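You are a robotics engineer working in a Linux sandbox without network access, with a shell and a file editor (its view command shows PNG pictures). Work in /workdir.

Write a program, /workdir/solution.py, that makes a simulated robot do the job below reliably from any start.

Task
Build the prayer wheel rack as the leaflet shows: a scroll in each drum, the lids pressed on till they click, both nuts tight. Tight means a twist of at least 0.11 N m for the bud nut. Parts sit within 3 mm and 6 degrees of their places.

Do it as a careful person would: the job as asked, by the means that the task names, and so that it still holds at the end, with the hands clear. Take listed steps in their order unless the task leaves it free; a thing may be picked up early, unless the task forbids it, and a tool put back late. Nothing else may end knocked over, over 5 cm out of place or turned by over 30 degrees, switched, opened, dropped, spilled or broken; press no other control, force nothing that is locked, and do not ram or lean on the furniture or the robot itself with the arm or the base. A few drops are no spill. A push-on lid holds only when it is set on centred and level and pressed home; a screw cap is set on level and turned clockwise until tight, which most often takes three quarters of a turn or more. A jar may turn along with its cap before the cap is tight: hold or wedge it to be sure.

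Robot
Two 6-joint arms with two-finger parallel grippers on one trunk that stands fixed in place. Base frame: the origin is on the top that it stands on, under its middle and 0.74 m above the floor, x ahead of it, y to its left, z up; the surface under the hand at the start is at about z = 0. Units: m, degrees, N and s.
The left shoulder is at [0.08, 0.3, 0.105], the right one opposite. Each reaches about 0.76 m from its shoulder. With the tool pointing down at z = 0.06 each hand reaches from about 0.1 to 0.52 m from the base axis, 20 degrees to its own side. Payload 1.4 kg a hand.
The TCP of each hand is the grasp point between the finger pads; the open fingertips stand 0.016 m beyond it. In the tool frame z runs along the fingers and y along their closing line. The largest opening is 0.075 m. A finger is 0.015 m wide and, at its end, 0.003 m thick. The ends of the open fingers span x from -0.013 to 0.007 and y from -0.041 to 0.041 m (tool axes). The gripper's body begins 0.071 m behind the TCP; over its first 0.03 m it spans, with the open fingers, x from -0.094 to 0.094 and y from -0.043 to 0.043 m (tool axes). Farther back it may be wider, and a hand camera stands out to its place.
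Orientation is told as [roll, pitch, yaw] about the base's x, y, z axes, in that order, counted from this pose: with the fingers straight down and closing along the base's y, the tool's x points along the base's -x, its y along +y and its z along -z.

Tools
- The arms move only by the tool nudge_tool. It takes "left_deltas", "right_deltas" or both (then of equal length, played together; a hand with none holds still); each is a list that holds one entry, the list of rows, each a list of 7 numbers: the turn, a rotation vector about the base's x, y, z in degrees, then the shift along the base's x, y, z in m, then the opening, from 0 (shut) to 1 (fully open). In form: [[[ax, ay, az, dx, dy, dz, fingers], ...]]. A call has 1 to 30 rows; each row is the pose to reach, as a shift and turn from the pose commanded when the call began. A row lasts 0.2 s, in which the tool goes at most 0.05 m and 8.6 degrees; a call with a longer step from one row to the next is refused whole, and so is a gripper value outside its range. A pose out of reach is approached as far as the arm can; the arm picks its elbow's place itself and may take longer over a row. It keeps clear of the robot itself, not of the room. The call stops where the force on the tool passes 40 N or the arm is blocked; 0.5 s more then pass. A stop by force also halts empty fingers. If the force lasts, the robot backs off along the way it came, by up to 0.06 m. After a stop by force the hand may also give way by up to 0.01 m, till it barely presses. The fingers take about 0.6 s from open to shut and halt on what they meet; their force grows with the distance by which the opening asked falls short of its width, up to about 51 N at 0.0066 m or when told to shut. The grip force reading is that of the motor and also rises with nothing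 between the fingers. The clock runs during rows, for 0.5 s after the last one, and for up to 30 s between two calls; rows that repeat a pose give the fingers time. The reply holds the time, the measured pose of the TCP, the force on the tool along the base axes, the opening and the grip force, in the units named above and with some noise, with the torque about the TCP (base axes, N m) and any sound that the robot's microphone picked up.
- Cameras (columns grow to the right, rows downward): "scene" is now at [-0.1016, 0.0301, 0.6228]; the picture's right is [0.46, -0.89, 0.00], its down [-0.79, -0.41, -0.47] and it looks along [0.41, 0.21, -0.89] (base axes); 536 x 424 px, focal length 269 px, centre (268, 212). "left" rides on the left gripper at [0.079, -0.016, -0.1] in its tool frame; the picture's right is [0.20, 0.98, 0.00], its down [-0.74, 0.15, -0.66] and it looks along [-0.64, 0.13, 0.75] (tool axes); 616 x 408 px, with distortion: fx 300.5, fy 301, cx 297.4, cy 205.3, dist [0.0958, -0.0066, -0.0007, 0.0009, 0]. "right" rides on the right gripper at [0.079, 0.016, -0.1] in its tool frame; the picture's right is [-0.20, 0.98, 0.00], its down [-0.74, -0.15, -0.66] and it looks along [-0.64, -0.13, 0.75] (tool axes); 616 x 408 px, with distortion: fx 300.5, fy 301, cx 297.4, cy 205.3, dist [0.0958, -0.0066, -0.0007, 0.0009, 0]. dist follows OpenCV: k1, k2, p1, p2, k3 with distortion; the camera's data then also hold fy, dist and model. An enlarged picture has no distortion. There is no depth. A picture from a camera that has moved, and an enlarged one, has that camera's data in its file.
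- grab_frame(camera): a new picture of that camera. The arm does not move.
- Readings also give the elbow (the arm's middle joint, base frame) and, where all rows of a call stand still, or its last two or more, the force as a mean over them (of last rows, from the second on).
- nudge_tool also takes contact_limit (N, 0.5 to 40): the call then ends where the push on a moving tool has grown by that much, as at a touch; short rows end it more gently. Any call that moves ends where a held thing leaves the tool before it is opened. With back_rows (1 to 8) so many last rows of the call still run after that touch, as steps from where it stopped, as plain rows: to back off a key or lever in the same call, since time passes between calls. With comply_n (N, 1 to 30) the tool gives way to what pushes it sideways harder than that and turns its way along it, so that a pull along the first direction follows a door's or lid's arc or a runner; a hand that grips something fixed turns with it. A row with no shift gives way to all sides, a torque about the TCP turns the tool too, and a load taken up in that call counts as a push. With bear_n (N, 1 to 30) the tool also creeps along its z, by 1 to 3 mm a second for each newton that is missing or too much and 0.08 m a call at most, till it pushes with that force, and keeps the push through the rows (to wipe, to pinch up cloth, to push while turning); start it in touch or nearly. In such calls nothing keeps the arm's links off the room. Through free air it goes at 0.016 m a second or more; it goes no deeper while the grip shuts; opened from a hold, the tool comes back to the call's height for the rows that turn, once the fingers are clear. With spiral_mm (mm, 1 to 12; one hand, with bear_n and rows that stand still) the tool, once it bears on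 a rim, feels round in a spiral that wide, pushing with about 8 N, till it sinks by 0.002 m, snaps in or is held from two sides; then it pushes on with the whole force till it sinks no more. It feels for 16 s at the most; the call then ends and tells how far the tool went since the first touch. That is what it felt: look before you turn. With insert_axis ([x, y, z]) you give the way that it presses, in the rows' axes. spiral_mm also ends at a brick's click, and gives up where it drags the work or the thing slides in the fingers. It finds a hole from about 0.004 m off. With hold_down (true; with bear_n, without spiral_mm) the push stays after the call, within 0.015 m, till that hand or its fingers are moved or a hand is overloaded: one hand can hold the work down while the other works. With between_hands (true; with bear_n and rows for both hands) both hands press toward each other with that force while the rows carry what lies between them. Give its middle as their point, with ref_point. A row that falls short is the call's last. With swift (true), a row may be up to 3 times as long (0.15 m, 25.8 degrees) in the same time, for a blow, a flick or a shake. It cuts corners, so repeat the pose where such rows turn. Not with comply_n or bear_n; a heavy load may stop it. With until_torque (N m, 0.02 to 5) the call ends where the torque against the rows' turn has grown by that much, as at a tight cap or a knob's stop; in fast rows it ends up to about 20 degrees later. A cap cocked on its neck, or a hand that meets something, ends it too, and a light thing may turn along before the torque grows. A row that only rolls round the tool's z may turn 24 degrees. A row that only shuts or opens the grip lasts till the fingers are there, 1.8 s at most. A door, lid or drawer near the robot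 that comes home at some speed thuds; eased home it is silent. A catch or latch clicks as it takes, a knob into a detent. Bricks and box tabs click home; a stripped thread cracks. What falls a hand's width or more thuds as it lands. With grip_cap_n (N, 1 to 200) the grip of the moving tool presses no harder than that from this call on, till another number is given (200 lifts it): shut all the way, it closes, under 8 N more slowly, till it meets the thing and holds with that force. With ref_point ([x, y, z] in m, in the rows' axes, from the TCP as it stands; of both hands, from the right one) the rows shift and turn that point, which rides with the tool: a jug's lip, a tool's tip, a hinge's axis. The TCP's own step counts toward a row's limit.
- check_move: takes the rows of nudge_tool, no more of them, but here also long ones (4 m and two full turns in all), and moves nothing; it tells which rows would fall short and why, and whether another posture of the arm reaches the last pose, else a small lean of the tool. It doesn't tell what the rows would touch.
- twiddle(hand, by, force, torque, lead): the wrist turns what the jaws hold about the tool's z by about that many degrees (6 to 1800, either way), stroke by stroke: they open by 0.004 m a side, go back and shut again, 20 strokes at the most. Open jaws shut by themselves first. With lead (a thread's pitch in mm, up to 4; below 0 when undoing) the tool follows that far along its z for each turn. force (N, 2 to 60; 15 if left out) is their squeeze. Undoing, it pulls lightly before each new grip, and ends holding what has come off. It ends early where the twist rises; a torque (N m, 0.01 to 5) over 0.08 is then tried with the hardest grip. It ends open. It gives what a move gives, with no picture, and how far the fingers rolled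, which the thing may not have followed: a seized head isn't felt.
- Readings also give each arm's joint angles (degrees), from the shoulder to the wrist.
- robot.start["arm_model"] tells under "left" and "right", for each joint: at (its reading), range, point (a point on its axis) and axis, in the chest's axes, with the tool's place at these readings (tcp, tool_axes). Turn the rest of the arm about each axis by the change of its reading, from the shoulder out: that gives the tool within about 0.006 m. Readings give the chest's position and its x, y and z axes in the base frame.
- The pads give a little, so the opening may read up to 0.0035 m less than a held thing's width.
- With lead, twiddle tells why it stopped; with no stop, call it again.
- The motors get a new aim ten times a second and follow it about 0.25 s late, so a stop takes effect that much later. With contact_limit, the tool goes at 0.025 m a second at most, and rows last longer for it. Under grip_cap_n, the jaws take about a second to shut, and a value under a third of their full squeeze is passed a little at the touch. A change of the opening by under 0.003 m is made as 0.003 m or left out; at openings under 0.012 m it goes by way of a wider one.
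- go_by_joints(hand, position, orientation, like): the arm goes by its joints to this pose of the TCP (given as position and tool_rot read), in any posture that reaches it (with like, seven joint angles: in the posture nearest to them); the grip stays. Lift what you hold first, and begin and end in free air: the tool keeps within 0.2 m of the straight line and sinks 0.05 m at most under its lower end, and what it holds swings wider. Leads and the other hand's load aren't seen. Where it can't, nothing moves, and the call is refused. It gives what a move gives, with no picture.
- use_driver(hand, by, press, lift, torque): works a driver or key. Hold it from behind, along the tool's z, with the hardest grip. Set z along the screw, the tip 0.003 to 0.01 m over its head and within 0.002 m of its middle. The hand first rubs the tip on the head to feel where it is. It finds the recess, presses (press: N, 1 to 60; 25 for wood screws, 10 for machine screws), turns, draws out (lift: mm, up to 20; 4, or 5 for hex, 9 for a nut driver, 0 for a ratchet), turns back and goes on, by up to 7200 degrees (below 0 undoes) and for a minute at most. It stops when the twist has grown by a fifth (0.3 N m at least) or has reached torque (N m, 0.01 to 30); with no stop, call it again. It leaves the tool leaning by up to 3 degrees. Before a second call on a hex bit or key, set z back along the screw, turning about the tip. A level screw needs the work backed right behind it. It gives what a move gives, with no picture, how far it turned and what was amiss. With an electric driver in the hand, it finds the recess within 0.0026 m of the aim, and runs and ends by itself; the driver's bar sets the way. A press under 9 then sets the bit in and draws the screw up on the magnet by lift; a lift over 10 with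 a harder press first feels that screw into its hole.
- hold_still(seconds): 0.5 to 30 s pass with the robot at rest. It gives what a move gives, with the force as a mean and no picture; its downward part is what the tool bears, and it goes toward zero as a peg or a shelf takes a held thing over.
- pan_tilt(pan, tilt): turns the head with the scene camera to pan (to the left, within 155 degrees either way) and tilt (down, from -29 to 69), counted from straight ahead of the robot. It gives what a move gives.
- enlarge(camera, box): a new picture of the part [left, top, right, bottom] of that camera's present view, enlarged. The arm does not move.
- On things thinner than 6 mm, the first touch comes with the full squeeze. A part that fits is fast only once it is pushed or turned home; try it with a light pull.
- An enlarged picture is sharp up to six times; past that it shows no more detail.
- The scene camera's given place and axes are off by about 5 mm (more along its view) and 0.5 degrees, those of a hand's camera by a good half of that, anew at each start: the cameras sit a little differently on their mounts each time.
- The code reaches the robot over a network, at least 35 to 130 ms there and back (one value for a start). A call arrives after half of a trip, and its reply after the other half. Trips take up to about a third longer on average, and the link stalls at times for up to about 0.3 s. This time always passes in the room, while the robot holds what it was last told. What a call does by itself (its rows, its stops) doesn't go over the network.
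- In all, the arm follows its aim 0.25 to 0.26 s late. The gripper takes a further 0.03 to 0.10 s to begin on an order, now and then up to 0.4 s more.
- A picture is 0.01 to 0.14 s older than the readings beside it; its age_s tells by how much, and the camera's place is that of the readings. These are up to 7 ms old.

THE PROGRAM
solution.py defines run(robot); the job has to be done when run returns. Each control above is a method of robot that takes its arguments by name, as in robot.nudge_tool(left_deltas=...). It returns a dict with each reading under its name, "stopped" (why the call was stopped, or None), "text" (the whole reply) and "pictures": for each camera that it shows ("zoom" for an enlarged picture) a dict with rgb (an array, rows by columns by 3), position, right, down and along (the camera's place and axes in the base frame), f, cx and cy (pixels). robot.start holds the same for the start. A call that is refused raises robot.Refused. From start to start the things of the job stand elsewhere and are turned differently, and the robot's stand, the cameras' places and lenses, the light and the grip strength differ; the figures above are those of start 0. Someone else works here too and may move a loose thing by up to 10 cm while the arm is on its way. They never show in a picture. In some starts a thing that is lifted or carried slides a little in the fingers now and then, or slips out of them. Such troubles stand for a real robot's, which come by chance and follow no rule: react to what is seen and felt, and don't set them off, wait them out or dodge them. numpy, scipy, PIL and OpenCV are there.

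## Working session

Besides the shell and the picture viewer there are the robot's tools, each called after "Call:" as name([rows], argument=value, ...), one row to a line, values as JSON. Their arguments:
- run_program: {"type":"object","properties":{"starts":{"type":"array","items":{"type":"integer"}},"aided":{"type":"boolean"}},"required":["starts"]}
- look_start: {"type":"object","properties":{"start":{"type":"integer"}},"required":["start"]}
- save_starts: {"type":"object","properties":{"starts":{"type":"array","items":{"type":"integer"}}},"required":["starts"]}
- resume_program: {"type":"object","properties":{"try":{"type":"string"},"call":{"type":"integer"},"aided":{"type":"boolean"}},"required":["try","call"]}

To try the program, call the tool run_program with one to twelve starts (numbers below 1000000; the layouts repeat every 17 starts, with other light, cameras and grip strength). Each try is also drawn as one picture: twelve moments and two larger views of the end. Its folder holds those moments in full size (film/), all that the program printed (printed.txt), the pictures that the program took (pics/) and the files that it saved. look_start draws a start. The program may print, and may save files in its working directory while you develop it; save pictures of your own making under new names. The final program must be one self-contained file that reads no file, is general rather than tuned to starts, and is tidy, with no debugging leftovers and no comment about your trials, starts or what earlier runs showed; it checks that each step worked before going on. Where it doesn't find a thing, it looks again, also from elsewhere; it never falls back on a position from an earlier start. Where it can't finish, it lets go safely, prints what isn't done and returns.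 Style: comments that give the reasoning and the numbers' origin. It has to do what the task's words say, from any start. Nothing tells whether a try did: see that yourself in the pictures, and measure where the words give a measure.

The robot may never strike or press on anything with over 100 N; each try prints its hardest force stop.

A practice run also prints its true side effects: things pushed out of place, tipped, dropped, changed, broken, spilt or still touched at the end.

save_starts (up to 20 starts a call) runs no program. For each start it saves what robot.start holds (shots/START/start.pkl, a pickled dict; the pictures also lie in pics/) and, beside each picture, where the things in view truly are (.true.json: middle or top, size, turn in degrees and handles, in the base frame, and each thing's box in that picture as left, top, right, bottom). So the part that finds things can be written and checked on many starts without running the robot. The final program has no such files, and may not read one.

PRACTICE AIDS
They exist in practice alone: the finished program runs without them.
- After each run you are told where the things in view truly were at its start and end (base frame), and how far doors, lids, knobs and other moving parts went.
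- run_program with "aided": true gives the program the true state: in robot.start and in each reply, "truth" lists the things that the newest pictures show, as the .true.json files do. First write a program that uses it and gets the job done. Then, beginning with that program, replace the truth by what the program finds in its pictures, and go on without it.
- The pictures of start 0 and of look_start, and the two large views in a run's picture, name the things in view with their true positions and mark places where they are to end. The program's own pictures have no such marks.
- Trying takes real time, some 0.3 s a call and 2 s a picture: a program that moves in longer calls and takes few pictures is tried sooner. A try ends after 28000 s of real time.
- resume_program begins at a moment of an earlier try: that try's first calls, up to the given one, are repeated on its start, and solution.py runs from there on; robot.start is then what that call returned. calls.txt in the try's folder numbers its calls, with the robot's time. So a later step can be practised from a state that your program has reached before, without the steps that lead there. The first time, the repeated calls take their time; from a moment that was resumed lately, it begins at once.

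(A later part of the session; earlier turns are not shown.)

```bash
cd /workdir && cat src/e_world.py
```

```text
# ---------------------------------------------------------------------------------------------
# Looking: finding the things, keeping track of them, and mapping what else stands on the table
# ---------------------------------------------------------------------------------------------

CELL = 0.01
GRID = np.stack([*np.meshgrid(np.arange(-0.35, 0.95, CELL), np.arange(-1.1, 1.1, CELL), indexing="ij"),
                 np.zeros((130, 220))], -1)
ROUND = ("bush", "nut", "scroll", "lid", "drum")
EITHER_WAY_UP = ("bush", "scroll")
FOUND = 0.42  # the share of its outline by which a thing counts as seen; 0.6 to 0.9 is usual
# How far a thing may have moved since it was last seen; the smaller doubts are tried first.
ON_TABLE = (on_table(0.3), on_table(4, 1.5), on_table(40, 10))
IN_HAND = (spread((0.15, 0.3, 0.1), 0.15), spread((1.5, 6, 1), (4, 1, 4)), spread((3, 20, 2), (10, 1.5, 10)))


def from_bases(P):
    """Distance on the table to the nearer arm's base."""
    return np.hypot(P[..., 0] - 0.06, np.abs(P[..., 1]) - 0.3)


def settled(T):
    """A pose made level, and set on the table or on the stand's base, whichever is nearer."""
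    return shift(*T[:2, 3], BASE_TOP * MM * (T[2, 3] > BASE_TOP / 2 * MM)) @ turn(2, heading(T[:3, 0]))


def disc(radius):
    return cv2.getStructuringElement(cv2.MORPH_ELLIPSE, (2 * int(radius) + 1,) * 2)


def silhouette(view, shapes, T):
    mask = np.zeros(view.size[::-1], np.uint8)
    for shape in shapes:
        points = apply(T, shape.outline(inv(T)[:3, 3])[0])
        points = points[points[:, 2] > 0.02]
        if len(points) > 2:
            uv = np.clip(view.project(points), -3000, 3000)
            cv2.fillConvexPoly(mask, cv2.convexHull(np.round(uv).astype(np.int32)), 1)
    return mask


def colour_cast(picture):
    """By how much a camera shows the table, just in front of the robot, off its average colour."""
    view = View(picture)
    points = apply(inv(view.told), GRID[norm(GRID - (0.3, 0, 0), axis=-1) < 0.35])
    uv = view.project(points)
    uv = uv[view.shows(uv, points[:, 2]) & (sample(view.maps["wood"], uv) > 0.9)]
    return np.median(sample(view.hue, uv), 0) - WOOD if len(uv) > 30 else np.zeros(2)


class Rig:
    """The robot with what is known about it and about the table."""

    def __init__(self, robot):
        self.robot, self.belief = robot, Belief()
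        self.arms = [Arm(self, hand) for hand in SIDE]
        self.head_mount = self.belief.add(spread(0.5, (5, 5, 8)))
        self.pan, self.clicked, self.chance = None, False, np.random.default_rng(0)
        self.stand, self.things, self.done = None, [], []
        self.fronts = []  # places where the clutter is known to be the leaflet's front
        self.lost = {}  # by name, where a part was last known to be before it fell or went missing
        self.casts = {name: colour_cast(robot.start["pictures"][name]) for name in ("scene", *SIDE)}
        self.bare, self.covered, self.searched, self.pale, self.printed = np.zeros((5,) + GRID.shape[:2], bool)
        self.map_clutter()

    def call(self, name, **arguments):
        try:
            reply = getattr(self.robot, name)(**arguments)
        except self.robot.Refused as refusal:
            raise Setback(f"{name} was refused: {refusal}") from refusal
        count_call(name, reply)  #DEV
        self.clicked |= bool(re.search("snap|click", str(reply.get("heard"))))
        for arm in self.arms if "left_position" in reply else ():
            arm.take(reply)
        return reply

    def other(self, arm):
        return self.arms[arm is self.arms[0]]

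    def loose(self, name=None):
        return [t for t in self.things if t.kind and not t.carrier and name in (None, t.name)]

    def seated(self, name):
        return [t for t in self.things if t.name == name and t.carrier is self.stand]

    def missing(self, name):
        return len(self.open_places(name)) > sum(t.name == name for t in self.things)

    def open_places(self, name):
        return [place for place in KINDS[name].places if (name, place) not in self.done]

    def lose(self, part, fell=False):
        """Strike a part off the list. If it fell, it may also have knocked a neighbour over."""
        log("lost", part.name, part.middle())  #DEV
        self.things.remove(part)
        self.lost[part.name] = part.middle()
        for other in self.loose():
            other.doubtful |= other.name in ROUND and fell and norm((other.middle() - part.middle())[:2]) < 0.08

    def finish(self, part):
        """From now on a part counts as a piece of the stand."""
        self.things.remove(part)
        self.done.append((part.name, part.place))
        self.stand.shapes, self.clicked = assembly(self.done), False
        for arm in self.arms:
            arm.aim, arm.shunned = None, []

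    def picture(self, arm=None, box=None):
        """A view from that arm's camera (or the scene camera). It holds until the robot moves."""
        name = arm.hand if arm else "scene"
        view = View(self.call("enlarge", camera=name, box=box)["pictures"]["zoom"] if box else
                    self.call("grab_frame", camera=name)["pictures"][name], self.casts[name])
        view.arm, x = arm, lambda: self.belief.x
        if arm:
            view.slots = np.r_[arm.slots(), arm.mount]
            view.camera = lambda: arm.pose() @ arm.lens @ step(x()[arm.mount])
        else:
            view.slots, view.camera = self.head_mount, lambda: view.told @ step(x()[self.head_mount])
        balls = [FIXED_BALLS] + [a.balls() if a is not arm else link_balls(a.hand, a.true(a.q))[:6] for a in self.arms]
        balls = carried(inv(view.camera()), np.vstack(balls))
        balls = balls[np.argsort(-balls[:, 2])]
        for (u, v), (_, _, depth, radius) in zip(view.project(balls[:, :3]), balls):
            if depth > 1.5 * radius and abs(u) + abs(v) < 5000:  # the links' corners stand out a little
                cv2.circle(view.robot, (int(u), int(v)), int(1.15 * view.f[0] * radius / depth), depth, -1)
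        return view

    def closer(self, view, point, size):
        """The view enlarged to that far round a point, or the view itself where that gains little."""
        p = apply(inv(view.camera()), point)
        half = np.maximum(view.f[1] * size * norm(p) / p[2] ** 2 / view.size[1], 1 / 12) * view.size
        if p[2] < 0.05 or half[0] > 0.3 * view.size[0]:
            return view
        middle = np.clip(view.project(p), half + 1, view.size - half - 1)
        return self.picture(view.arm, [int(v) for v in np.r_[middle - half, middle + half]])

    def screens(self, view, T, size, but=None):
        """What may hide something of that size at T before the camera."""
        to_camera, found = inv(view.camera()), []
        for thing in self.things:
            pose = to_camera @ thing.pose()
            apart = norm(unit(pose[:3, 3]) - unit(T[:3, 3]))
            if thing is not but and apart < 1.2 * (size / norm(T[:3, 3]) + thing.size / norm(pose[:3, 3])):
                found.append((pose, thing.shapes))
        if view.arm:
            found.append((to_camera @ view.arm.pose(), finger_shapes(view.arm.width)))
        return found

    def measure(self, view, shapes, pose, slots, others):
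        """Fit shapes to a view near where they are expected. Returns the share of their outline
        that was found (0 for a fit that can't be right), and what there is to learn from it."""
        prior, J, cov = self.belief.predict(pose, slots)

        def merit(found):
            d = gap(prior, found[0])
            return found[2] * min(found[3] / 40, 1) - 0.002 * d @ inv(cov) @ d

        best = fit(view, shapes, prior, prior, cov, others)
        blur = np.sqrt(np.trace(cov[3:, 3:])) * view.f[0] / norm(prior[:3, 3])  # in pixels
        for seed in range(int(np.clip(blur / 2.5, best[2] < 0.7, 4))):  # one search alone can go astray
            start = search(view, shapes, prior, 2 * cov, others, seed)
            best = max(best, fit(view, shapes, start, prior, cov, others), key=merit)
        T, after, share, count = best
        d = gap(prior, T)
        share *= min(count / 22, 1) * (d @ inv(cov) @ d < 36) * (norm(d[3:]) < 0.125)  # things are moved by 0.1 at most
        show_fit(view, shapes, prior, T, others, cov, after, share, count, share > FOUND)  #DEV
        return share, (pose, J, cov, T, after)

    def observe(self, view, thing, *doubts):
        """Find a thing in a view, allowing in turn for its having shifted by each of the doubts.
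        A wider search finds false matches more easily, so it has to do clearly better."""
        def pose():
            return thing.seen(view.camera())

        others, known = self.screens(view, pose(), thing.size, thing), self.belief.P
        best = FOUND, known, None
        for level, doubt in enumerate(doubts or (0.0,)):
            if best[0] < 0.62:
                self.belief.P = known.copy()
                self.belief.loosen(thing.slot, doubt)
                share, lesson = self.measure(view, thing.shapes, pose, np.r_[view.slots, thing.slots(), thing.bias], others)
                if share > best[0] + (0.2 if best[2] else 0.12 * bool(level)):
                    best = share, self.belief.P, lesson
        self.belief.P = best[1]
        if best[2]:
            self.belief.learn(*best[2])
        return bool(best[2])

    def in_sight(self, view, thing):
        """Whether most of a thing's outline should show in a view."""
        T = inv(view.camera()) @ thing.pose()
        P, N, _ = outline(thing.shapes, T, self.screens(view, T, thing.size, thing))
        return T[2, 3] > 0.05 and in_pixels(view, T, P, N)[3].sum() > 0.6 * len(outline(thing.shapes, T)[0])

    def observe_fingers(self, view):
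        """The fingers in their own camera's picture tell how the camera sits on the hand."""
        arm = view.arm
        share, lesson = self.measure(view, finger_shapes(arm.width), lambda: inv(view.camera()) @ arm.pose(), arm.mount, ())
        if share > 0.6:
            self.belief.learn(*lesson)

    def from_stand(self, point):
        """How far from the stand's base a point is, seen from above; below 0 over it."""
        return SHAPES["stand"][0].distance(apply(inv(self.stand.pose()), np.r_[point[:2], BASE_TOP / 2 * MM]))

    def explained(self, view, margin=3 * MM, but_base=False):
        """The pixels taken up by the robot and by the things already known, with a margin."""
        to_camera, mask = inv(view.camera()), view.robot < FAR
        for thing in self.things + [view.arm] * bool(view.arm):
            T = to_camera @ thing.pose()
            if T[2, 3] > 0.03:
                shapes = finger_shapes(thing.width) if thing is view.arm else thing.shapes[but_base and thing is self.stand:]
                mask |= cv2.dilate(silhouette(view, shapes, T), disc(1.5 + view.f[0] * margin / T[2, 3])) > 0
        return mask

    def likeness(self, view, shapes, pose, cov, ground=("wood",)):
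        """How well a model, searched for near a pose, matches: its score (0 if it doesn't) and pose."""
        camera = view.camera()
        prior = inv(camera) @ pose
        others = self.screens(view, prior, 0.16 if shapes[0].colour == "red" else 0.06)
        T, _, share, count = fit(view, shapes, search(view, shapes, prior, cov, others, count=240), prior, cov, others)
        body = silhouette(view, [s for s in shapes if s.colour != "steel"], T)
        rim = cv2.dilate(body, disc(2 + view.f[0] * 4 * MM / T[2, 3])) > cv2.dilate(body, disc(1))
        body, rim = (body > 0) & view.fresh, rim & view.fresh
        if share < 0.45 or count < 0.55 * len(outline(shapes, T)[0]) or not body.any() or not rim.any():
            return 0, None
        material = view.maps[shapes[0].colour]
        fill, spill, wood = material[body].mean(), material[rim].mean(), sum(view.maps[k][rim].mean() for k in ground)
        log("  like", [k for k in SHAPES if SHAPES[k] is shapes], (camera @ T)[:3, 3], "share %.2f fill %.2f spill %.2f wood %.2f" % (share, fill, spill, wood))  #DEV
        # A part is filled with its material and has table round it; the leaflet's drawings have paper.
        return (share + fill - 2 * spill if fill > 0.55 and spill < 0.35 and wood > 0.3 else 0), camera @ T

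    def adopt(self, view, name, spot, tilt=0):
        """Add a thing to the list that stands on the table or on the stand's base, if it is seen there."""
        cov = on_table(15, 10 if tilt % 180 else 0.1 if name in ROUND else 3)
        thing = Thing(self.belief, name, settled(spot), cov, tilt)
        if self.observe(view, thing):
            self.things.append(thing)
            self.stand, thing.doubtful = thing if name == "stand" else self.stand, name in self.lost and name in ROUND
            if name not in self.lost:  # it may have passed for clutter, with the table that it hides
                self.covered &= thing.distance(GRID) > 0.07
            log("found", name, thing.middle(), "tilt", tilt, "heading %.0f" % heading(spot[:3, 0]))  #DEV
            return True
        return False

    def find_lacquered(self, view, name):
        """Look for the stand or the rail: the red as seen from above is matched with a rectangle."""
        base = SHAPES[name][0]
        uv = view.project(apply(inv(view.camera()), GRID.reshape(-1, 3) + 1.5 * base.half[2] * UP))
        shown = view.inside(uv) & (sample((~self.explained(view)).astype(np.float32), uv) > 0.5)
        red = ((2 * sample(view.maps["red"], uv) - 1) * shown).reshape(GRID.shape[:2]).astype(np.float32)
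        offsets, yaws, scores = np.mgrid[-20:21, -20:21].transpose(1, 2, 0) * CELL, np.arange(0, 180, 4), []
        for yaw in yaws:
            beyond = (np.abs(offsets @ turn(2, yaw)[:2, :2]) - base.half[:2]).max(-1)
            inner, band = ramp(beyond, CELL / 2, -CELL / 2), (beyond > CELL) & (beyond < 3 * CELL)
            scores.append(cv2.filter2D(red, -1, inner / inner.sum() - 0.5 * band / band.sum()))
        scores = np.array(scores) * (from_bases(GRID) < 0.8)
        for _ in range(3):
            k, i, j = np.unravel_index(scores.argmax(), scores.shape)
            if scores[k, i, j] < 0.4:
                break
            close = self.closer(view, GRID[i, j] + 0.03 * UP, 0.2)
            close.fresh = ~self.explained(close)
            score, pose = self.likeness(close, SHAPES[name], shift(*GRID[i, j]) @ turn(2, yaws[k]),
                                        spread((0.7, 0.7, 4), (25, 15, 6)))
            if score and self.adopt(close, name, pose):
                return
            scores[:, norm(GRID - GRID[i, j], axis=-1) < 0.06] = 0

    def scan(self, view):
        """Bring the list of things in line with a view: drop what has gone, add what is new."""
        to_camera = inv(view.camera())
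        for part in self.loose():
            T = to_camera @ part.pose()
            P = outline(part.shapes, T, self.screens(view, T, part.size, part))[0]
            points = apply(T, 0.6 * P + 0.2 * part.kind.height * UP)
            uv = view.project(points)
            uv = uv[view.shows(uv, points[:, 2])]
            if len(uv) > 0.7 * len(outline(part.shapes, T)[0]):
                own = cv2.dilate(view.maps[part.shapes[0].colour], disc(view.f[0] * 6 * MM / T[2, 3]))
                if sample(own, uv).mean() < 0.25 and sample(view.maps["wood"] + view.maps["red"], uv).mean() > 0.7:
                    self.lose(part)
        for name in ("stand", "rail"):
            if not any(t.name == name for t in self.things) and (self.stand or name == "stand"):
                self.find_lacquered(view, name)
        tried = []
        while True:
            brass = (view.maps["copper"] > 0.3) & ~self.explained(view)
            if any(self.missing(name) and self.from_stand(point) < 0.05 for name, point in self.lost.items()):
                brass |= (view.maps["gold"] > view.maps["red"] + 0.3) & ~self.explained(view, but_base=True)
            _, _, stats, middles = cv2.connectedComponentsWithStats(brass.astype(np.uint8))
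            for area, middle in sorted(zip(stats[1:, 4], map(tuple, middles[1:])), reverse=True):
                point = view.on_level(view.camera(), np.array(middle), 0.012)
                if point is None or from_bases(point) > 0.85 or any(norm(point - p) < 0.012 for p in tried):
                    continue
                # A bush, the smallest part, shows some 300 square mm; the largest about ten times that.
                if 80 < area * (apply(to_camera, point)[2] / view.f[0] / MM) ** 2 < 12000 and area >= 3:
                    tried.append(point)
                    if self.identify(self.closer(view, point, 0.06), point):
                        break
            else:
                return

    def matches(self, view, name, point, fallen):
        """How well a kind of round part matches on the ray to a point: upright on the table or, if it
        may have fallen, at any of its rests and on the stand's base too. Gives (score, name, spot, tilt)."""
        eye, found = view.camera()[:3, 3], []
        for tilt, level in itertools.product((0,) + TIPPED[name].rests * fallen, (0, BASE_TOP * MM)[:1 + fallen]):
            rest, turned = lying(name, tilt), bool(tilt % 180)
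            height = level + apply(rest, KINDS[name].height / 2 * UP)[2]
            centre = eye + (point - eye) * (eye[2] - height) / (eye[2] - point[2])
            if fallen and (self.from_stand(centre) > 0.01 if level else self.from_stand(centre) < 0):
                continue
            cov = moved_on(spread((0.7, 0.7, 18 if turned else 0.1), (10, 10, 2)), rest)
            for yaw in range(0, 180 if name in EITHER_WAY_UP else 360, 45) if turned else (0,):
                score, pose = self.likeness(view, SHAPES[name], shift(*centre[:2], level) @ turn(2, yaw) @ rest, cov,
                                            ("wood", "red")[:1 + fallen])
                found += [(score, name, pose @ inv(rest), tilt)] if score else []
        return found

    def identify(self, view, point):
        """Try each kind of round part at a spot of brass colour, and adopt the best that matches."""
        view.fresh, matches = ~self.explained(view, MM, bool(self.lost)), []
        for name in ROUND:
            fallen = name in self.lost and self.missing(name) and self.from_clutter(point * [1, 1, 0]) > -0.02
            matches += self.matches(view, name, point, bool(fallen))
        score, *match = max(matches, key=lambda match: match[0], default=(0,))
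        return score > 1.0 and self.adopt(view, *match)

    def rests_seen(self, view, part):
        """The matches, at all of its rests, for a part that is already on the list."""
        self.things.remove(part)
        view.fresh = ~self.explained(view, MM, True)
        keep_view(self, view, part)  #DEV
        matches = self.matches(view, part.name, part.middle(), True)
        self.things.append(part)
        return matches

    def note_table(self, view):
        """Note where a view shows bare table, and where something that isn't of the job covers it."""
        points = apply(inv(view.camera()), GRID)
        uv = view.project(points)
        near = cv2.dilate(self.explained(view, 8 * MM).astype(np.uint8), disc(0.03 * view.f[0]))
        shown = view.inside(uv) & (points[..., 2] > 0.05)
        wood = sample(view.maps["wood"], uv) > 0.5
        self.bare |= shown & wood
        self.searched |= shown & wood
        other = shown & ~wood & (sample(near, uv) == 0)
        self.covered |= other & bool(self.stand)  # until it is found, the stand would pass for clutter
        self.pale |= other & (sample(view.maps["wall"], uv) > 0.5)
        self.printed |= other & (sample(view.maps["red"], uv) > 0.9)
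        self.map_clutter()

    def map_clutter(self):
        """Signed distances to the patches that were never seen bare (jars, leaflet), and to the walls.
        A wall is wide and pale, reaches to the map's border, has none of the leaflet's red drawings,
        and goes on where an arm hides it."""
        def shaped(mask, *steps):
            for operation, cells in steps:
                mask = cv2.morphologyEx(mask.astype(np.uint8), operation, disc(cells)) > 0
            return mask

        def distances(mask):
            outside, inside = (cv2.distanceTransform(m.astype(np.uint8), cv2.DIST_L2, 5) for m in (~mask, mask))
            return (np.minimum(outside, 50) - np.minimum(inside, 50) - 1) * CELL

        self.clutter = distances(shaped(self.covered & ~self.bare, (cv2.MORPH_OPEN, 1), (cv2.MORPH_CLOSE, 2)))
        free = shaped(self.bare, (cv2.MORPH_OPEN, 2)) | (from_bases(GRID) < 0.13)
        free |= shaped(self.printed & ~self.bare, (cv2.MORPH_OPEN, 1), (cv2.MORPH_DILATE, 10))
        wide = shaped(self.pale & ~free, (cv2.MORPH_OPEN, 5))
        labels = cv2.connectedComponents(np.pad(wide, 3, constant_values=True).astype(np.uint8))[1]
        self.walls = distances(shaped(labels[3:-3, 3:-3] == labels[0, 0], (cv2.MORPH_CLOSE, 15)) & ~free)

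    def from_clutter(self, P):
        """Clearance of points from the clutter. Its height isn't seen: it is taken to be a jar's at
        the edge, and to rise steeply behind that. The leaflet's front slopes up from the table at 58 degrees."""
        d, walls = (sample(image, (P[..., 1::-1] - GRID[0, 0, 1::-1]) / CELL) for image in (self.clutter, self.walls))
        clear = np.maximum(d, P[..., 2] - np.clip(0.115 - 3 * (d + 0.03), 0.115, 0.3))
        for point in self.fronts:
            sloping = np.maximum(clear, 0.87 * (d + CELL) + 0.5 * P[..., 2])
            clear = np.where(norm((P - point)[..., :2], axis=-1) < 0.2, sloping, clear)
        return np.minimum(clear, walls)

    def overview(self, pan):
        """The scene camera's view at that pan, tilted so as to take in 0.1 to 1 m from the post."""
        if pan != self.pan:
            self.call("pan_tilt", pan=pan, tilt=58)
            self.pan = pan
        return self.picture()

    def survey(self):
        for pan in (60, 0, -60)[::1 if self.pan == 60 else -1]:
            view = self.overview(pan)
            if self.stand and self.in_sight(view, self.stand):
                # Seen from several pans, the stand also shows how the camera sits on the head.
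                self.observe(self.closer(view, self.stand.middle(), 0.2), self.stand, *ON_TABLE)
            self.scan(view)
            self.note_table(view)
```

```bash
cd /workdir && grep -n -B6 -A6 "out of reach" runs/033_start167/log.txt | cut -c1-200 | head -70; cat src/d_arm.py
```

```text
1294-1098  910.1 fit nut right OK share 0.76 n 63 maha 2.3 d [-0.02 -0.23 -0.03  0.14 -0.08  0.27] sd [0.3122 0.1065 0.2192] f 300 swell 0.11
1295-1099  910.1 fit nut right OK share 0.66 n 63 maha 0.9 d [ 0.01 -0.18  0.01 -0.15  0.13  0.15] sd [0.2593 0.082  0.1816] f 913 swell 0.21
1296-1099  910.1 fit stand right OK share 0.60 n 170 maha 1.9 d [ 0.28 -0.12 -0.25 -0.14  0.97  0.1 ] sd [0.4309 0.1855 0.2914] f 300 swell -0.03
1297-1099  910.1 fit stand right OK share 0.60 n 170 maha 1.2 d [ 0.27 -0.15 -0.26 -0.12  0.95  0.12] sd [0.4514 0.1847 0.3   ] f 300 swell -0.03
1298-1099  910.1 fit stand right OK share 0.61 n 170 maha 1.0 d [ 0.25 -0.13 -0.27 -0.26  0.94  0.18] sd [0.4504 0.1846 0.2997] f 300 swell -0.03
1299-1099  910.1 align stand 0 off 1.61 [ 0.25 -0.1   0.59  0.74  1.22  0.56]
1300:1099  910.1 SETBACK a pose is out of reach 
1301-1101  913.0 follow right miss [-0.12 -0.08 -0.39 -0.25  0.25 -0.01] mm [1.06 1.28 3.15] way [ 0.  1. -1.  1.  0.  0.] 
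1302-1102  913.8 TEXT go_by_joints 
1303-1102  913.8 regained right [-0.1 -0.7  0.4 -0.7  0.1  0. ]
1304-1102  913.8 travel right try 0 rows 33 room 0.068 [0.03 0.08] [-60.   -16.38  99.02  75.37  -0.     0.  ]
1305-1105  920.8 follow right miss [-0.   -0.02  0.38 -0.37 -0.4   0.4 ] mm [-1.02 -1.17 -1.52] way [-1. -1.  1.  1. -1. -1.] 
1306-1107  920.8 fit stand scene OK share 0.74 n 292 maha 5.4 d [ 0.24  0.29  0.22 -0.95  0.26  0.67] sd [0.2334 0.3942 0.5285] f 707 swell -0.11
--
1317-1138  928.2 put_on nut -128 facing 27 drop 0.0 cost 6.24
1318-1138  928.2 travel right try 0 rows 32 room 0.024 [0.07 0.02] [62.53 40.65 37.26 72.48  1.31 -9.46]
1319-1141  938.5 follow right miss [-0.23 -0.85  1.84 -0.28  0.29  0.76] mm [-0.29 -4.41 -2.41] way [ 1.  1. -1.  1.  1. -1.] 
1320-1142  938.5 fit nut right OK share 0.83 n 63 maha 0.1 d [ 0.02 -0.11 -0.   -0.06 -0.04  0.02] sd [0.2857 0.1017 0.2047] f 300 swell 0.18
1321-1143  938.5 fit nut right OK share 0.60 n 63 maha 0.6 d [ 0.05  0.08  0.01 -0.2   0.07  0.14] sd [0.2453 0.08   0.1737] f 908 swell 0.27
1322-1143  938.5 fit stand right OK share 0.69 n 223 maha 4.2 d [-0.49 -0.1   0.31  1.43  0.02 -1.84] sd [0.4543 0.2197 0.3061] f 300 swell -0.11
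1323:1143  938.5 SETBACK a pose is out of reach 
1324-1143  938.5 travel right try 0 rows 32 room 0.070 [0.02 0.08] [-60.   -16.38  99.02  75.37  -0.     0.  ]
1325-1146  946.0 follow right miss [ 0.1  -0.02  0.28  0.33 -0.3   0.2 ] mm [-1.62  1.55 -1.61] way [-1. -1.  1.  1. -1. -1.] 
1326-1154  946.0   like ['bush'] [ 0.6386 -0.3701 -0.0008] share 0.51 fill 0.77 spill 0.42 wood 0.14
1327-1155  946.0   like ['bush'] [ 0.3145 -0.9339 -0.0002] share 0.45 fill 0.84 spill 0.44 wood 0.09
1328-1155  946.0   like ['nut'] [ 0.2909 -0.9302  0.0002] share 0.48 fill 0.86 spill 0.45 wood 0.03
1329-1156  946.0   like ['bush'] [ 0.2173 -0.9432  0.0007] share 0.54 fill 0.86 spill 0.44 wood 0.04


# ---------------------------------------------------------------------------------------------
# What is known only roughly: joint zeros, camera mounts and the things' poses share one Kalman
# filter, so that every picture improves both the things' places and the arm that took it.
# ---------------------------------------------------------------------------------------------

class Setback(Exception):
    """A step didn't work out; the job looks again and tries anew."""


class Belief:
    def __init__(self):
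        self.x, self.P = np.zeros(0), np.zeros((0, 0))

    def add(self, cov):
        slot = len(self.x) + np.arange(len(cov))
        self.x, self.P = np.pad(self.x, (0, len(cov))), np.pad(self.P, (0, len(cov)))
        self.loosen(slot, cov)
        return slot

    def loosen(self, slot, cov, keep=1.0):
        """Keep that share of what is known about these numbers, and add new doubt."""
        keep = keep * np.ones(len(slot))
        self.x[slot] *= keep
        self.P[slot] *= keep[:, None]
        self.P[:, slot] *= keep
        self.P[np.ix_(slot, slot)] += cov

    def predict(self, pose, slots):
        """For a function that gives a pose: its value, its slope and its covariance."""
        T, J, tiny = pose(), np.zeros((6, len(self.x))), 1e-5
        for i in np.unique(slots):
            self.x[i] += tiny
            J[:, i] = gap(T, pose()) / tiny
            self.x[i] -= tiny
        return T, J, J @ self.P @ J.T + spread(0.03, 0.1)

    def learn(self, pose, J, before, T, after):
        """Take in that this pose, expected with covariance before, is T with covariance after."""
        gain = self.P @ J.T @ inv(before)
        for _ in range(3):  # repeated, since the first errors are too large for one linear step
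            self.x += gain @ gap(pose(), T)
        self.P -= gain @ (before - after) @ gain.T
        self.P = (self.P + self.P.T) / 2

    def impose(self, pose, slots, T, cov):
        """Take in that a pose is T, to within the covariance cov."""
        prior, J, before = self.predict(pose, slots)
        after = inv(inv(before) + inv(cov))
        self.learn(pose, J, before, prior @ step(after @ inv(cov) @ gap(prior, T)), after)


def on_table(mm, degrees=0.1):
    """Covariance of something that stands flat, its place and heading known that well."""
    return spread((0.1, 0.1, degrees), (mm, mm, 0.15))


class Thing:
    """A rigid thing whose pose is given in that of its carrier: the table, the stand or an arm."""

    def __init__(self, belief, name, pose, cov, tilt=0):
        self.belief, self.name, self.shapes = belief, name, SHAPES[name]
        self.size, self.slot = 0.16 if name in ("stand", "rail") else 0.045, belief.add(0 * cov)
        self.put(None, pose, cov, tilt)
        self.place, self.doubtful = None, False  # where on the stand it sits; if it may have fallen over
        # Highlights lead a fit astray alike in every picture: in tilt (rad) and in distance (as a
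        # share of it), and most of all on the small, faceted nut.
        shine = {"nut": 1, "stand": 0.005, "rail": 0.005}.get(name, 0.17)
        self.bias = belief.add(np.diag([0.05, 0.05, 0.022]) ** 2 * shine ** 2)

    def put(self, carrier, local, cov, tilt=0):
        """Give it a new pose. For a part that lies on the table at a tilt, that is the spot under it."""
        self.carrier, self.anchor, self.tilt = carrier, local, tilt
        self.kind, self.rest = (TIPPED if tilt else KINDS).get(self.name), lying(self.name, 0 if carrier else tilt)
        self.belief.loosen(self.slot, cov, keep=0)

    def local(self):
        return self.anchor @ step(self.belief.x[self.slot]) @ self.rest

    def middle(self):
        return apply(self.pose(), (self.kind.height / 2 if self.kind else 0.05) * UP)

    def pose(self):
        return self.carrier.pose() @ self.local() if self.carrier else self.local()

    def distance(self, P):
        """How far points lie outside it."""
        local = apply(inv(self.pose()), P)
        return np.min([shape.distance(local) for shape in self.shapes], 0)

    def seen(self, camera):
        """Its pose before a camera as a fit would find it."""
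        middle, (roll, pitch, far) = shift(z=self.kind.height / 2 if self.kind else 0), self.belief.x[self.bias]
        T = inv(camera) @ self.pose() @ middle @ step([roll, pitch, 0, 0, 0, 0])
        return shift(*far * T[:3, 3]) @ T @ inv(middle)

    def slots(self):
        return np.r_[self.slot, self.carrier.slots()] if self.carrier else self.slot


# Friction lets each joint trail its command by LAG degrees, and by LOADED more for each metre of
# lever that the arm's weight has on it (both measured by reversing). The joints' stiffness, in
# N m per radian, comes from the force readings with the fingers on the table.
LAG, LOADED = np.array([0.4, 0.2, 0.2, 0.85, 0.8, 0.85]), np.array([0, 3.6, 3.6, 2.2, 1.5, 0])
STIFFNESS = np.array([80, 80, 80, 10, 10, 10])
# What an arm's readings leave out, as standard deviations (from pictures of a known thing in many
# postures). Fixed: the joints' zeros (degrees), their sag (degrees per metre of lever) and a shift
# of the tool (m). Changing as the arm moves: the joints' play (degrees) and a further drift (m).
ZERO, SAG, OFFSET = np.array([1.5, 2.5, 3, 4, 3, 3]), np.full(4, 4.0), np.full(3, 0.03)
PLAY, DRIFT = np.array([0.22, 0.12, 0.12, 0.2, 0.25, 0.3]), np.full(3, 0.002)


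class Arm:
    """One arm. Postures q are motor readings; poses are where the tool is believed to be truly."""

    def __init__(self, rig, hand):
        self.rig, self.belief, self.hand = rig, rig.belief, hand
        # The fingertips are read to some millimetres in front of the arm, whatever the joints' errors.
        front = inverse(hand, shift(0.35, 0.3 * SIDE[hand], 0.1) @ DOWN)
        cov = np.diag(np.r_[ZERO, SAG, OFFSET, PLAY, DRIFT] ** 2)
        H = jacobian(hand, front)[3:] @ np.radians(self.effects(front))
        self.unknown = cov - cov @ H.T @ inv(H @ cov @ H.T + np.eye(3) * 0.007 ** 2) @ H @ cov
        self.slot = self.belief.add(self.unknown)
        self.mount = self.belief.add(spread(0.35, (2.5, 2.5, 4)))
        self.q, self.load, self.opening, self.lag = None, None, 1.0, np.zeros((2, 6))
        self.aim, self.shunned = None, []  # the pose it is working at, and those at which that failed
        self.bumps = []  # postures in which it has met something
        self.take(rig.robot.start)
        self.command, self.told, self.adrift = self.q.copy(), self.reading, False
        self.lens = inv(self.reading) @ View(rig.robot.start["pictures"][hand]).told

    def take(self, reply):
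        """Take over the readings of a reply."""
        j, side = reply[self.hand + "_joint angles"], SIDE[self.hand]
        q = np.array([-side * j[0], j[1], j[3], j[4], side * (j[5] - 90), side * j[6]])
        self.reading = shift(*reply[self.hand + "_position"])
        self.reading[:3, :3] = Rotation.from_euler(
            "xyz", reply[self.hand + "_tool_rot"], degrees=True).as_matrix() @ DOWN[:3, :3]
        if self.q is not None and np.abs(q - self.q).max() > 0.15:
            moved = np.abs(q - self.q)
            keep = np.exp(-np.r_[moved / 10, np.full(3, (norm(moved) / 50) ** 1.5)])
            fresh = np.r_[PLAY, DRIFT] ** 2 * (1 - keep ** 2) + np.r_[np.minimum(moved, 0.6 * PLAY), 0, 0, 0] ** 2
            self.belief.loosen(self.slot[-9:], np.diag(fresh), keep)
        self.q, self.angles, self.here, self.width = q, list(j), self.effects(q), reply[self.hand + "_gripper_width"]
        self.force, self.torque = np.array(reply[self.hand + "_ft_force"]), np.array(reply[self.hand + "_torque"])

    def levers(self, q):
        """For each joint, the lever that the weight of the arm beyond it has on it."""
        points = [T[..., :3, 3] for T in links(self.hand, q)]
        axes = jacobian(self.hand, q)[..., :3, :]
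        levers = [(np.cross(UP, np.mean(points[i + 1:], 0) - points[i]) * axes[..., i + 1]).sum(-1) for i in range(4)]
        return np.stack([0 * levers[0], *levers, 0 * levers[0]], -1)

    def leads(self, q):
        """By how much a command has to lead each joint to turn it down (first row) or up."""
        levers = self.levers(q)
        half = LAG + LOADED * np.abs(levers)
        carrying = self.bearing(q, np.zeros(3), -self.load.kind.weight) if self.load else 0
        return np.array([-half, half]) - 0.2 * LOADED * levers + carrying + self.lag

    def effects(self, q):
        """How many degrees each joint truly differs from its reading, per unit of each unknown."""
        J = jacobian(self.hand, q)
        Jt, sags = np.swapaxes(J, -1, -2), self.levers(q)[..., None, 1:5]
        shifts = np.degrees(np.linalg.solve(Jt @ J + np.eye(6) * 0.03 ** 2, Jt[..., 3:]))
        own = np.broadcast_to(np.eye(6), J.shape)
        return np.concatenate([own, own[..., 1:5] * sags, shifts, own, shifts], -1)

    def true(self, q):
        return q + self.effects(q) @ self.belief.x[self.slot]

    def pose(self):
        return forward(self.hand, self.q + self.here @ self.belief.x[self.slot])

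    def slots(self):
        return self.slot

    def balls(self, Q=None, every=1):
        """Arm and hand as they stand, or in an array of postures; the hand's balls may be thinned out."""
        true = self.true(self.q if Q is None else Q)
        hand = hand_balls(self.hand, self.width)[::-every] + [0, 0, 0, 0.002 * (every - 1)]
        return np.concatenate([link_balls(self.hand, true), carried(forward(self.hand, true), hand)], -2)

    def posture(self, T):
        """The readings at which the tool truly is at T (or at each of an array of poses)."""
        wanted = inverse(self.hand, T)
        fine = np.isfinite(wanted).all(-1)
        q = wanted[fine]
        for _ in range(5 if len(q) else 0):
            q = q + wanted[fine] - self.true(q)
        wanted[fine] = q
        return wanted

    def rows(self, commands):
        poses = forward(self.hand, commands)
        turns = Rotation.from_matrix(poses[:, :3, :3] @ self.told[:3, :3].T).as_rotvec(degrees=True)
        for before, vector in zip(turns, turns[1:]):  # past half a turn it has to grow on, not flip
            vector[:] = min(vector, vector - 360 * unit(vector), key=lambda v: norm(v - before))
        return [np.c_[turns, poses[:, :3, 3] - self.told[:3, 3], np.full(len(poses), self.opening)].tolist()]

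    def spaced(self, postures, stride=0.047, degrees=8.2, start=None):
        """The postures, with as many between them as keep each row within these steps."""
        out = [self.command if start is None else start]
        for q in postures:
            for count in itertools.count(1):
                way = np.linspace(out[-1], q, count + 1)
                T = forward(self.hand, way)
                turned = Rotation.from_matrix(T[1:, :3, :3] @ T[:-1, :3, :3].transpose(0, 2, 1)).magnitude()
                if norm(np.diff(T[:, :3, 3], axis=0), axis=1).max() <= stride and turned.max() <= np.radians(degrees):
                    break
            out += list(way[1:])
        return np.array(out[1:])

    def reachable(self, commands):
        """How many of these commands the robot would carry out before it has to keep clear of itself."""
        reply = self.rig.call("check_move", **{self.hand + "_deltas": self.rows(commands)})
        short = re.search(r"fall short: row (\d+)", reply["text"])
        if short: log("SHORT", self.hand, len(commands), commands[int(short[1]) - 1], reply["text"][:200])  #DEV
        return int(short[1]) - 1 if short else len(commands)

    def nudge(self, commands, **options):
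        reply = self.rig.call("nudge_tool", **{self.hand + "_deltas": self.rows(commands)}, **options)
        self.command, self.told = commands[-1], forward(self.hand, commands[-1])
        if reply["stopped"]:
            for arm in self.rig.arms:  # a stop resets the command of the arm at rest too
                arm.lose_track()
            raise Setback(f"the {self.hand} arm stopped: {reply['stopped']}")

    def send(self, commands, **options):
        """Give joint commands as rows, as far as the robot can follow them; tells if it could. A row
        that fell short would leave it unknown from which pose the next ones count."""
        commands = self.spaced(np.clip(commands, LIMITS[0] + 0.3, LIMITS[1] - 0.3))
        most = 30 if norm(np.array(self.rows(commands))[0, :, :3], axis=1).max() < 170 else 20
        for part in np.array_split(commands, (len(commands) + most - 1) // most):
            count = self.reachable(part)
            if count:
                self.nudge(part[:count], **options)
            if count < len(part):
                return False
        return True

    def lose_track(self):
        """Rows count from the last command, and a call that ends early leaves that near the tool."""
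        self.command, self.told, self.adrift = self.q.copy(), self.reading, True

    def regain_track(self):
        """A move by joints goes to an absolute pose, so that the command is known again. Close to
        the robot's own body it is refused, and has to wait for the next time."""
        if self.adrift:
            command, T = self.q.copy(), forward(self.hand, self.q)
            angles = Rotation.from_matrix((T @ DOWN)[:3, :3]).as_euler("xyz", degrees=True)
            with contextlib.suppress(Setback):
                self.rig.call("go_by_joints", hand=self.hand, position=T[:3, 3].tolist(),
                              orientation=angles.tolist(), like=self.angles)
                self.command, self.told, self.adrift = command, T, False
                log("regained", self.hand, self.command - self.q)  #DEV

    def follow(self, path, learn=0.35, **options):
        """Pass through postures. Each joint's command leads by its friction lag, so that it arrives.
        In free air the lags are corrected by the share learn of what is left, and a path that can't
        be followed is a Setback. With learn = 0 the arm may meet something, and goes as far as it can."""
        within = np.logical_and.accumulate(room_in_joints(np.array(path)) > 0)
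        if learn and not within.all():
            raise Setback("a pose is out of reach")
        path = np.vstack([self.q, np.array(path)[within]])
        lead, commands, way, true = self.command - self.q, [self.command], np.zeros(6), self.true(path)
        for i in range(1, len(path)):
            ahead = true[i:] - true[i - 1]
            far = np.abs(ahead) > 0.12  # a joint with less to go is better left where it sticks
            first = np.sign(ahead[far.argmax(0), range(6)]) * far.any(0)
            way = np.where(first != 0, first, way)
            lead = np.where(way == 0, lead, np.where(way > 0, *self.leads(path[i])[::-1]))
            commands.append(path[i] + lead - np.where(way != 0, 0, true[i] - true[0]))
        whole = self.send(commands[1:] + commands[-1:], **options)
        left = path[-1] - self.q
        log("follow", self.hand, "miss", -left, "mm", (forward(self.hand, self.q) - forward(self.hand, path[-1]))[:3, 3] / MM, "way", way, "" if whole and within.all() else "CUT")  #DEV
        if learn:
            error = gap(forward(self.hand, self.q), forward(self.hand, path[-1]))
            if not whole or norm(error[:3]) > np.radians(4) or norm(error[3:]) > 0.02:
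                raise Setback(f"the {self.hand} arm fell short")
            for j in np.flatnonzero((true[-1] - true[max(len(true) - 3, 0)]) * way > 0.45):
                side = int(way[j] > 0)
                self.lag[side, j] = np.clip(self.lag[side, j] + learn * np.clip(left[j], -1, 1), -0.8, 0.8)

    def line(self, goal, stride=0.012, learn=0.35):
        """Take the tool straight to a pose, by that far a row."""
        start = self.pose()
        d = gap(start, goal)
        count = int(max(norm(d[3:]) / stride, norm(d[:3]) / (3 * stride))) + 1
        self.follow(self.posture(np.array([start @ step(d * t) for t in np.linspace(0, 1, count + 1)[1:]])), learn)

    def swing(self, postures):
        """Go through postures by the joints, easing off at the end so as not to overshoot."""
        path = self.spaced(postures, 0.04, 7.5, self.q)
        last = np.vstack([self.q, path])[-2]
        self.follow(np.vstack([path[:-1], last + 0.6 * (path[-1] - last), path[-1]]))

    def settle(self, goal):
        """Arrive at a pose to about 0.5 mm. Small steps are lost in the friction, so the tool backs
        off upward and comes in with every joint turning, each the way it goes on as the tool sinks."""
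        q, above = self.posture(np.array([goal, shift(z=5 * MM) @ goal]))
        side = np.where(np.abs(above - q) > 0.05, np.sign(above - q), np.where(self.command > self.q, -1, 1))
        back = side * np.maximum(np.abs(above - q), 0.6)
        self.follow([q + back, q + back, q + back / 2, q], learn=0.6)

    def bearing(self, q, point, force):
        """What has to be added to a command for a point of the tool to bear down with that force."""
        lever = forward(self.hand, self.true(q))[..., :3, :3] @ point
        wrench = -force * np.concatenate([np.cross(lever, UP), UP + 0 * lever], -1)
        return np.degrees((wrench[..., None] * jacobian(self.hand, self.true(q))).sum(-2) / STIFFNESS)

    def set_fingers(self, width, force=None):
        """Open to a width, or with a width of 0 grip with that force."""
        self.opening = min(width / OPEN, 1.0)
        self.nudge(self.command[None], **({"grip_cap_n": force} if force else {}))
```

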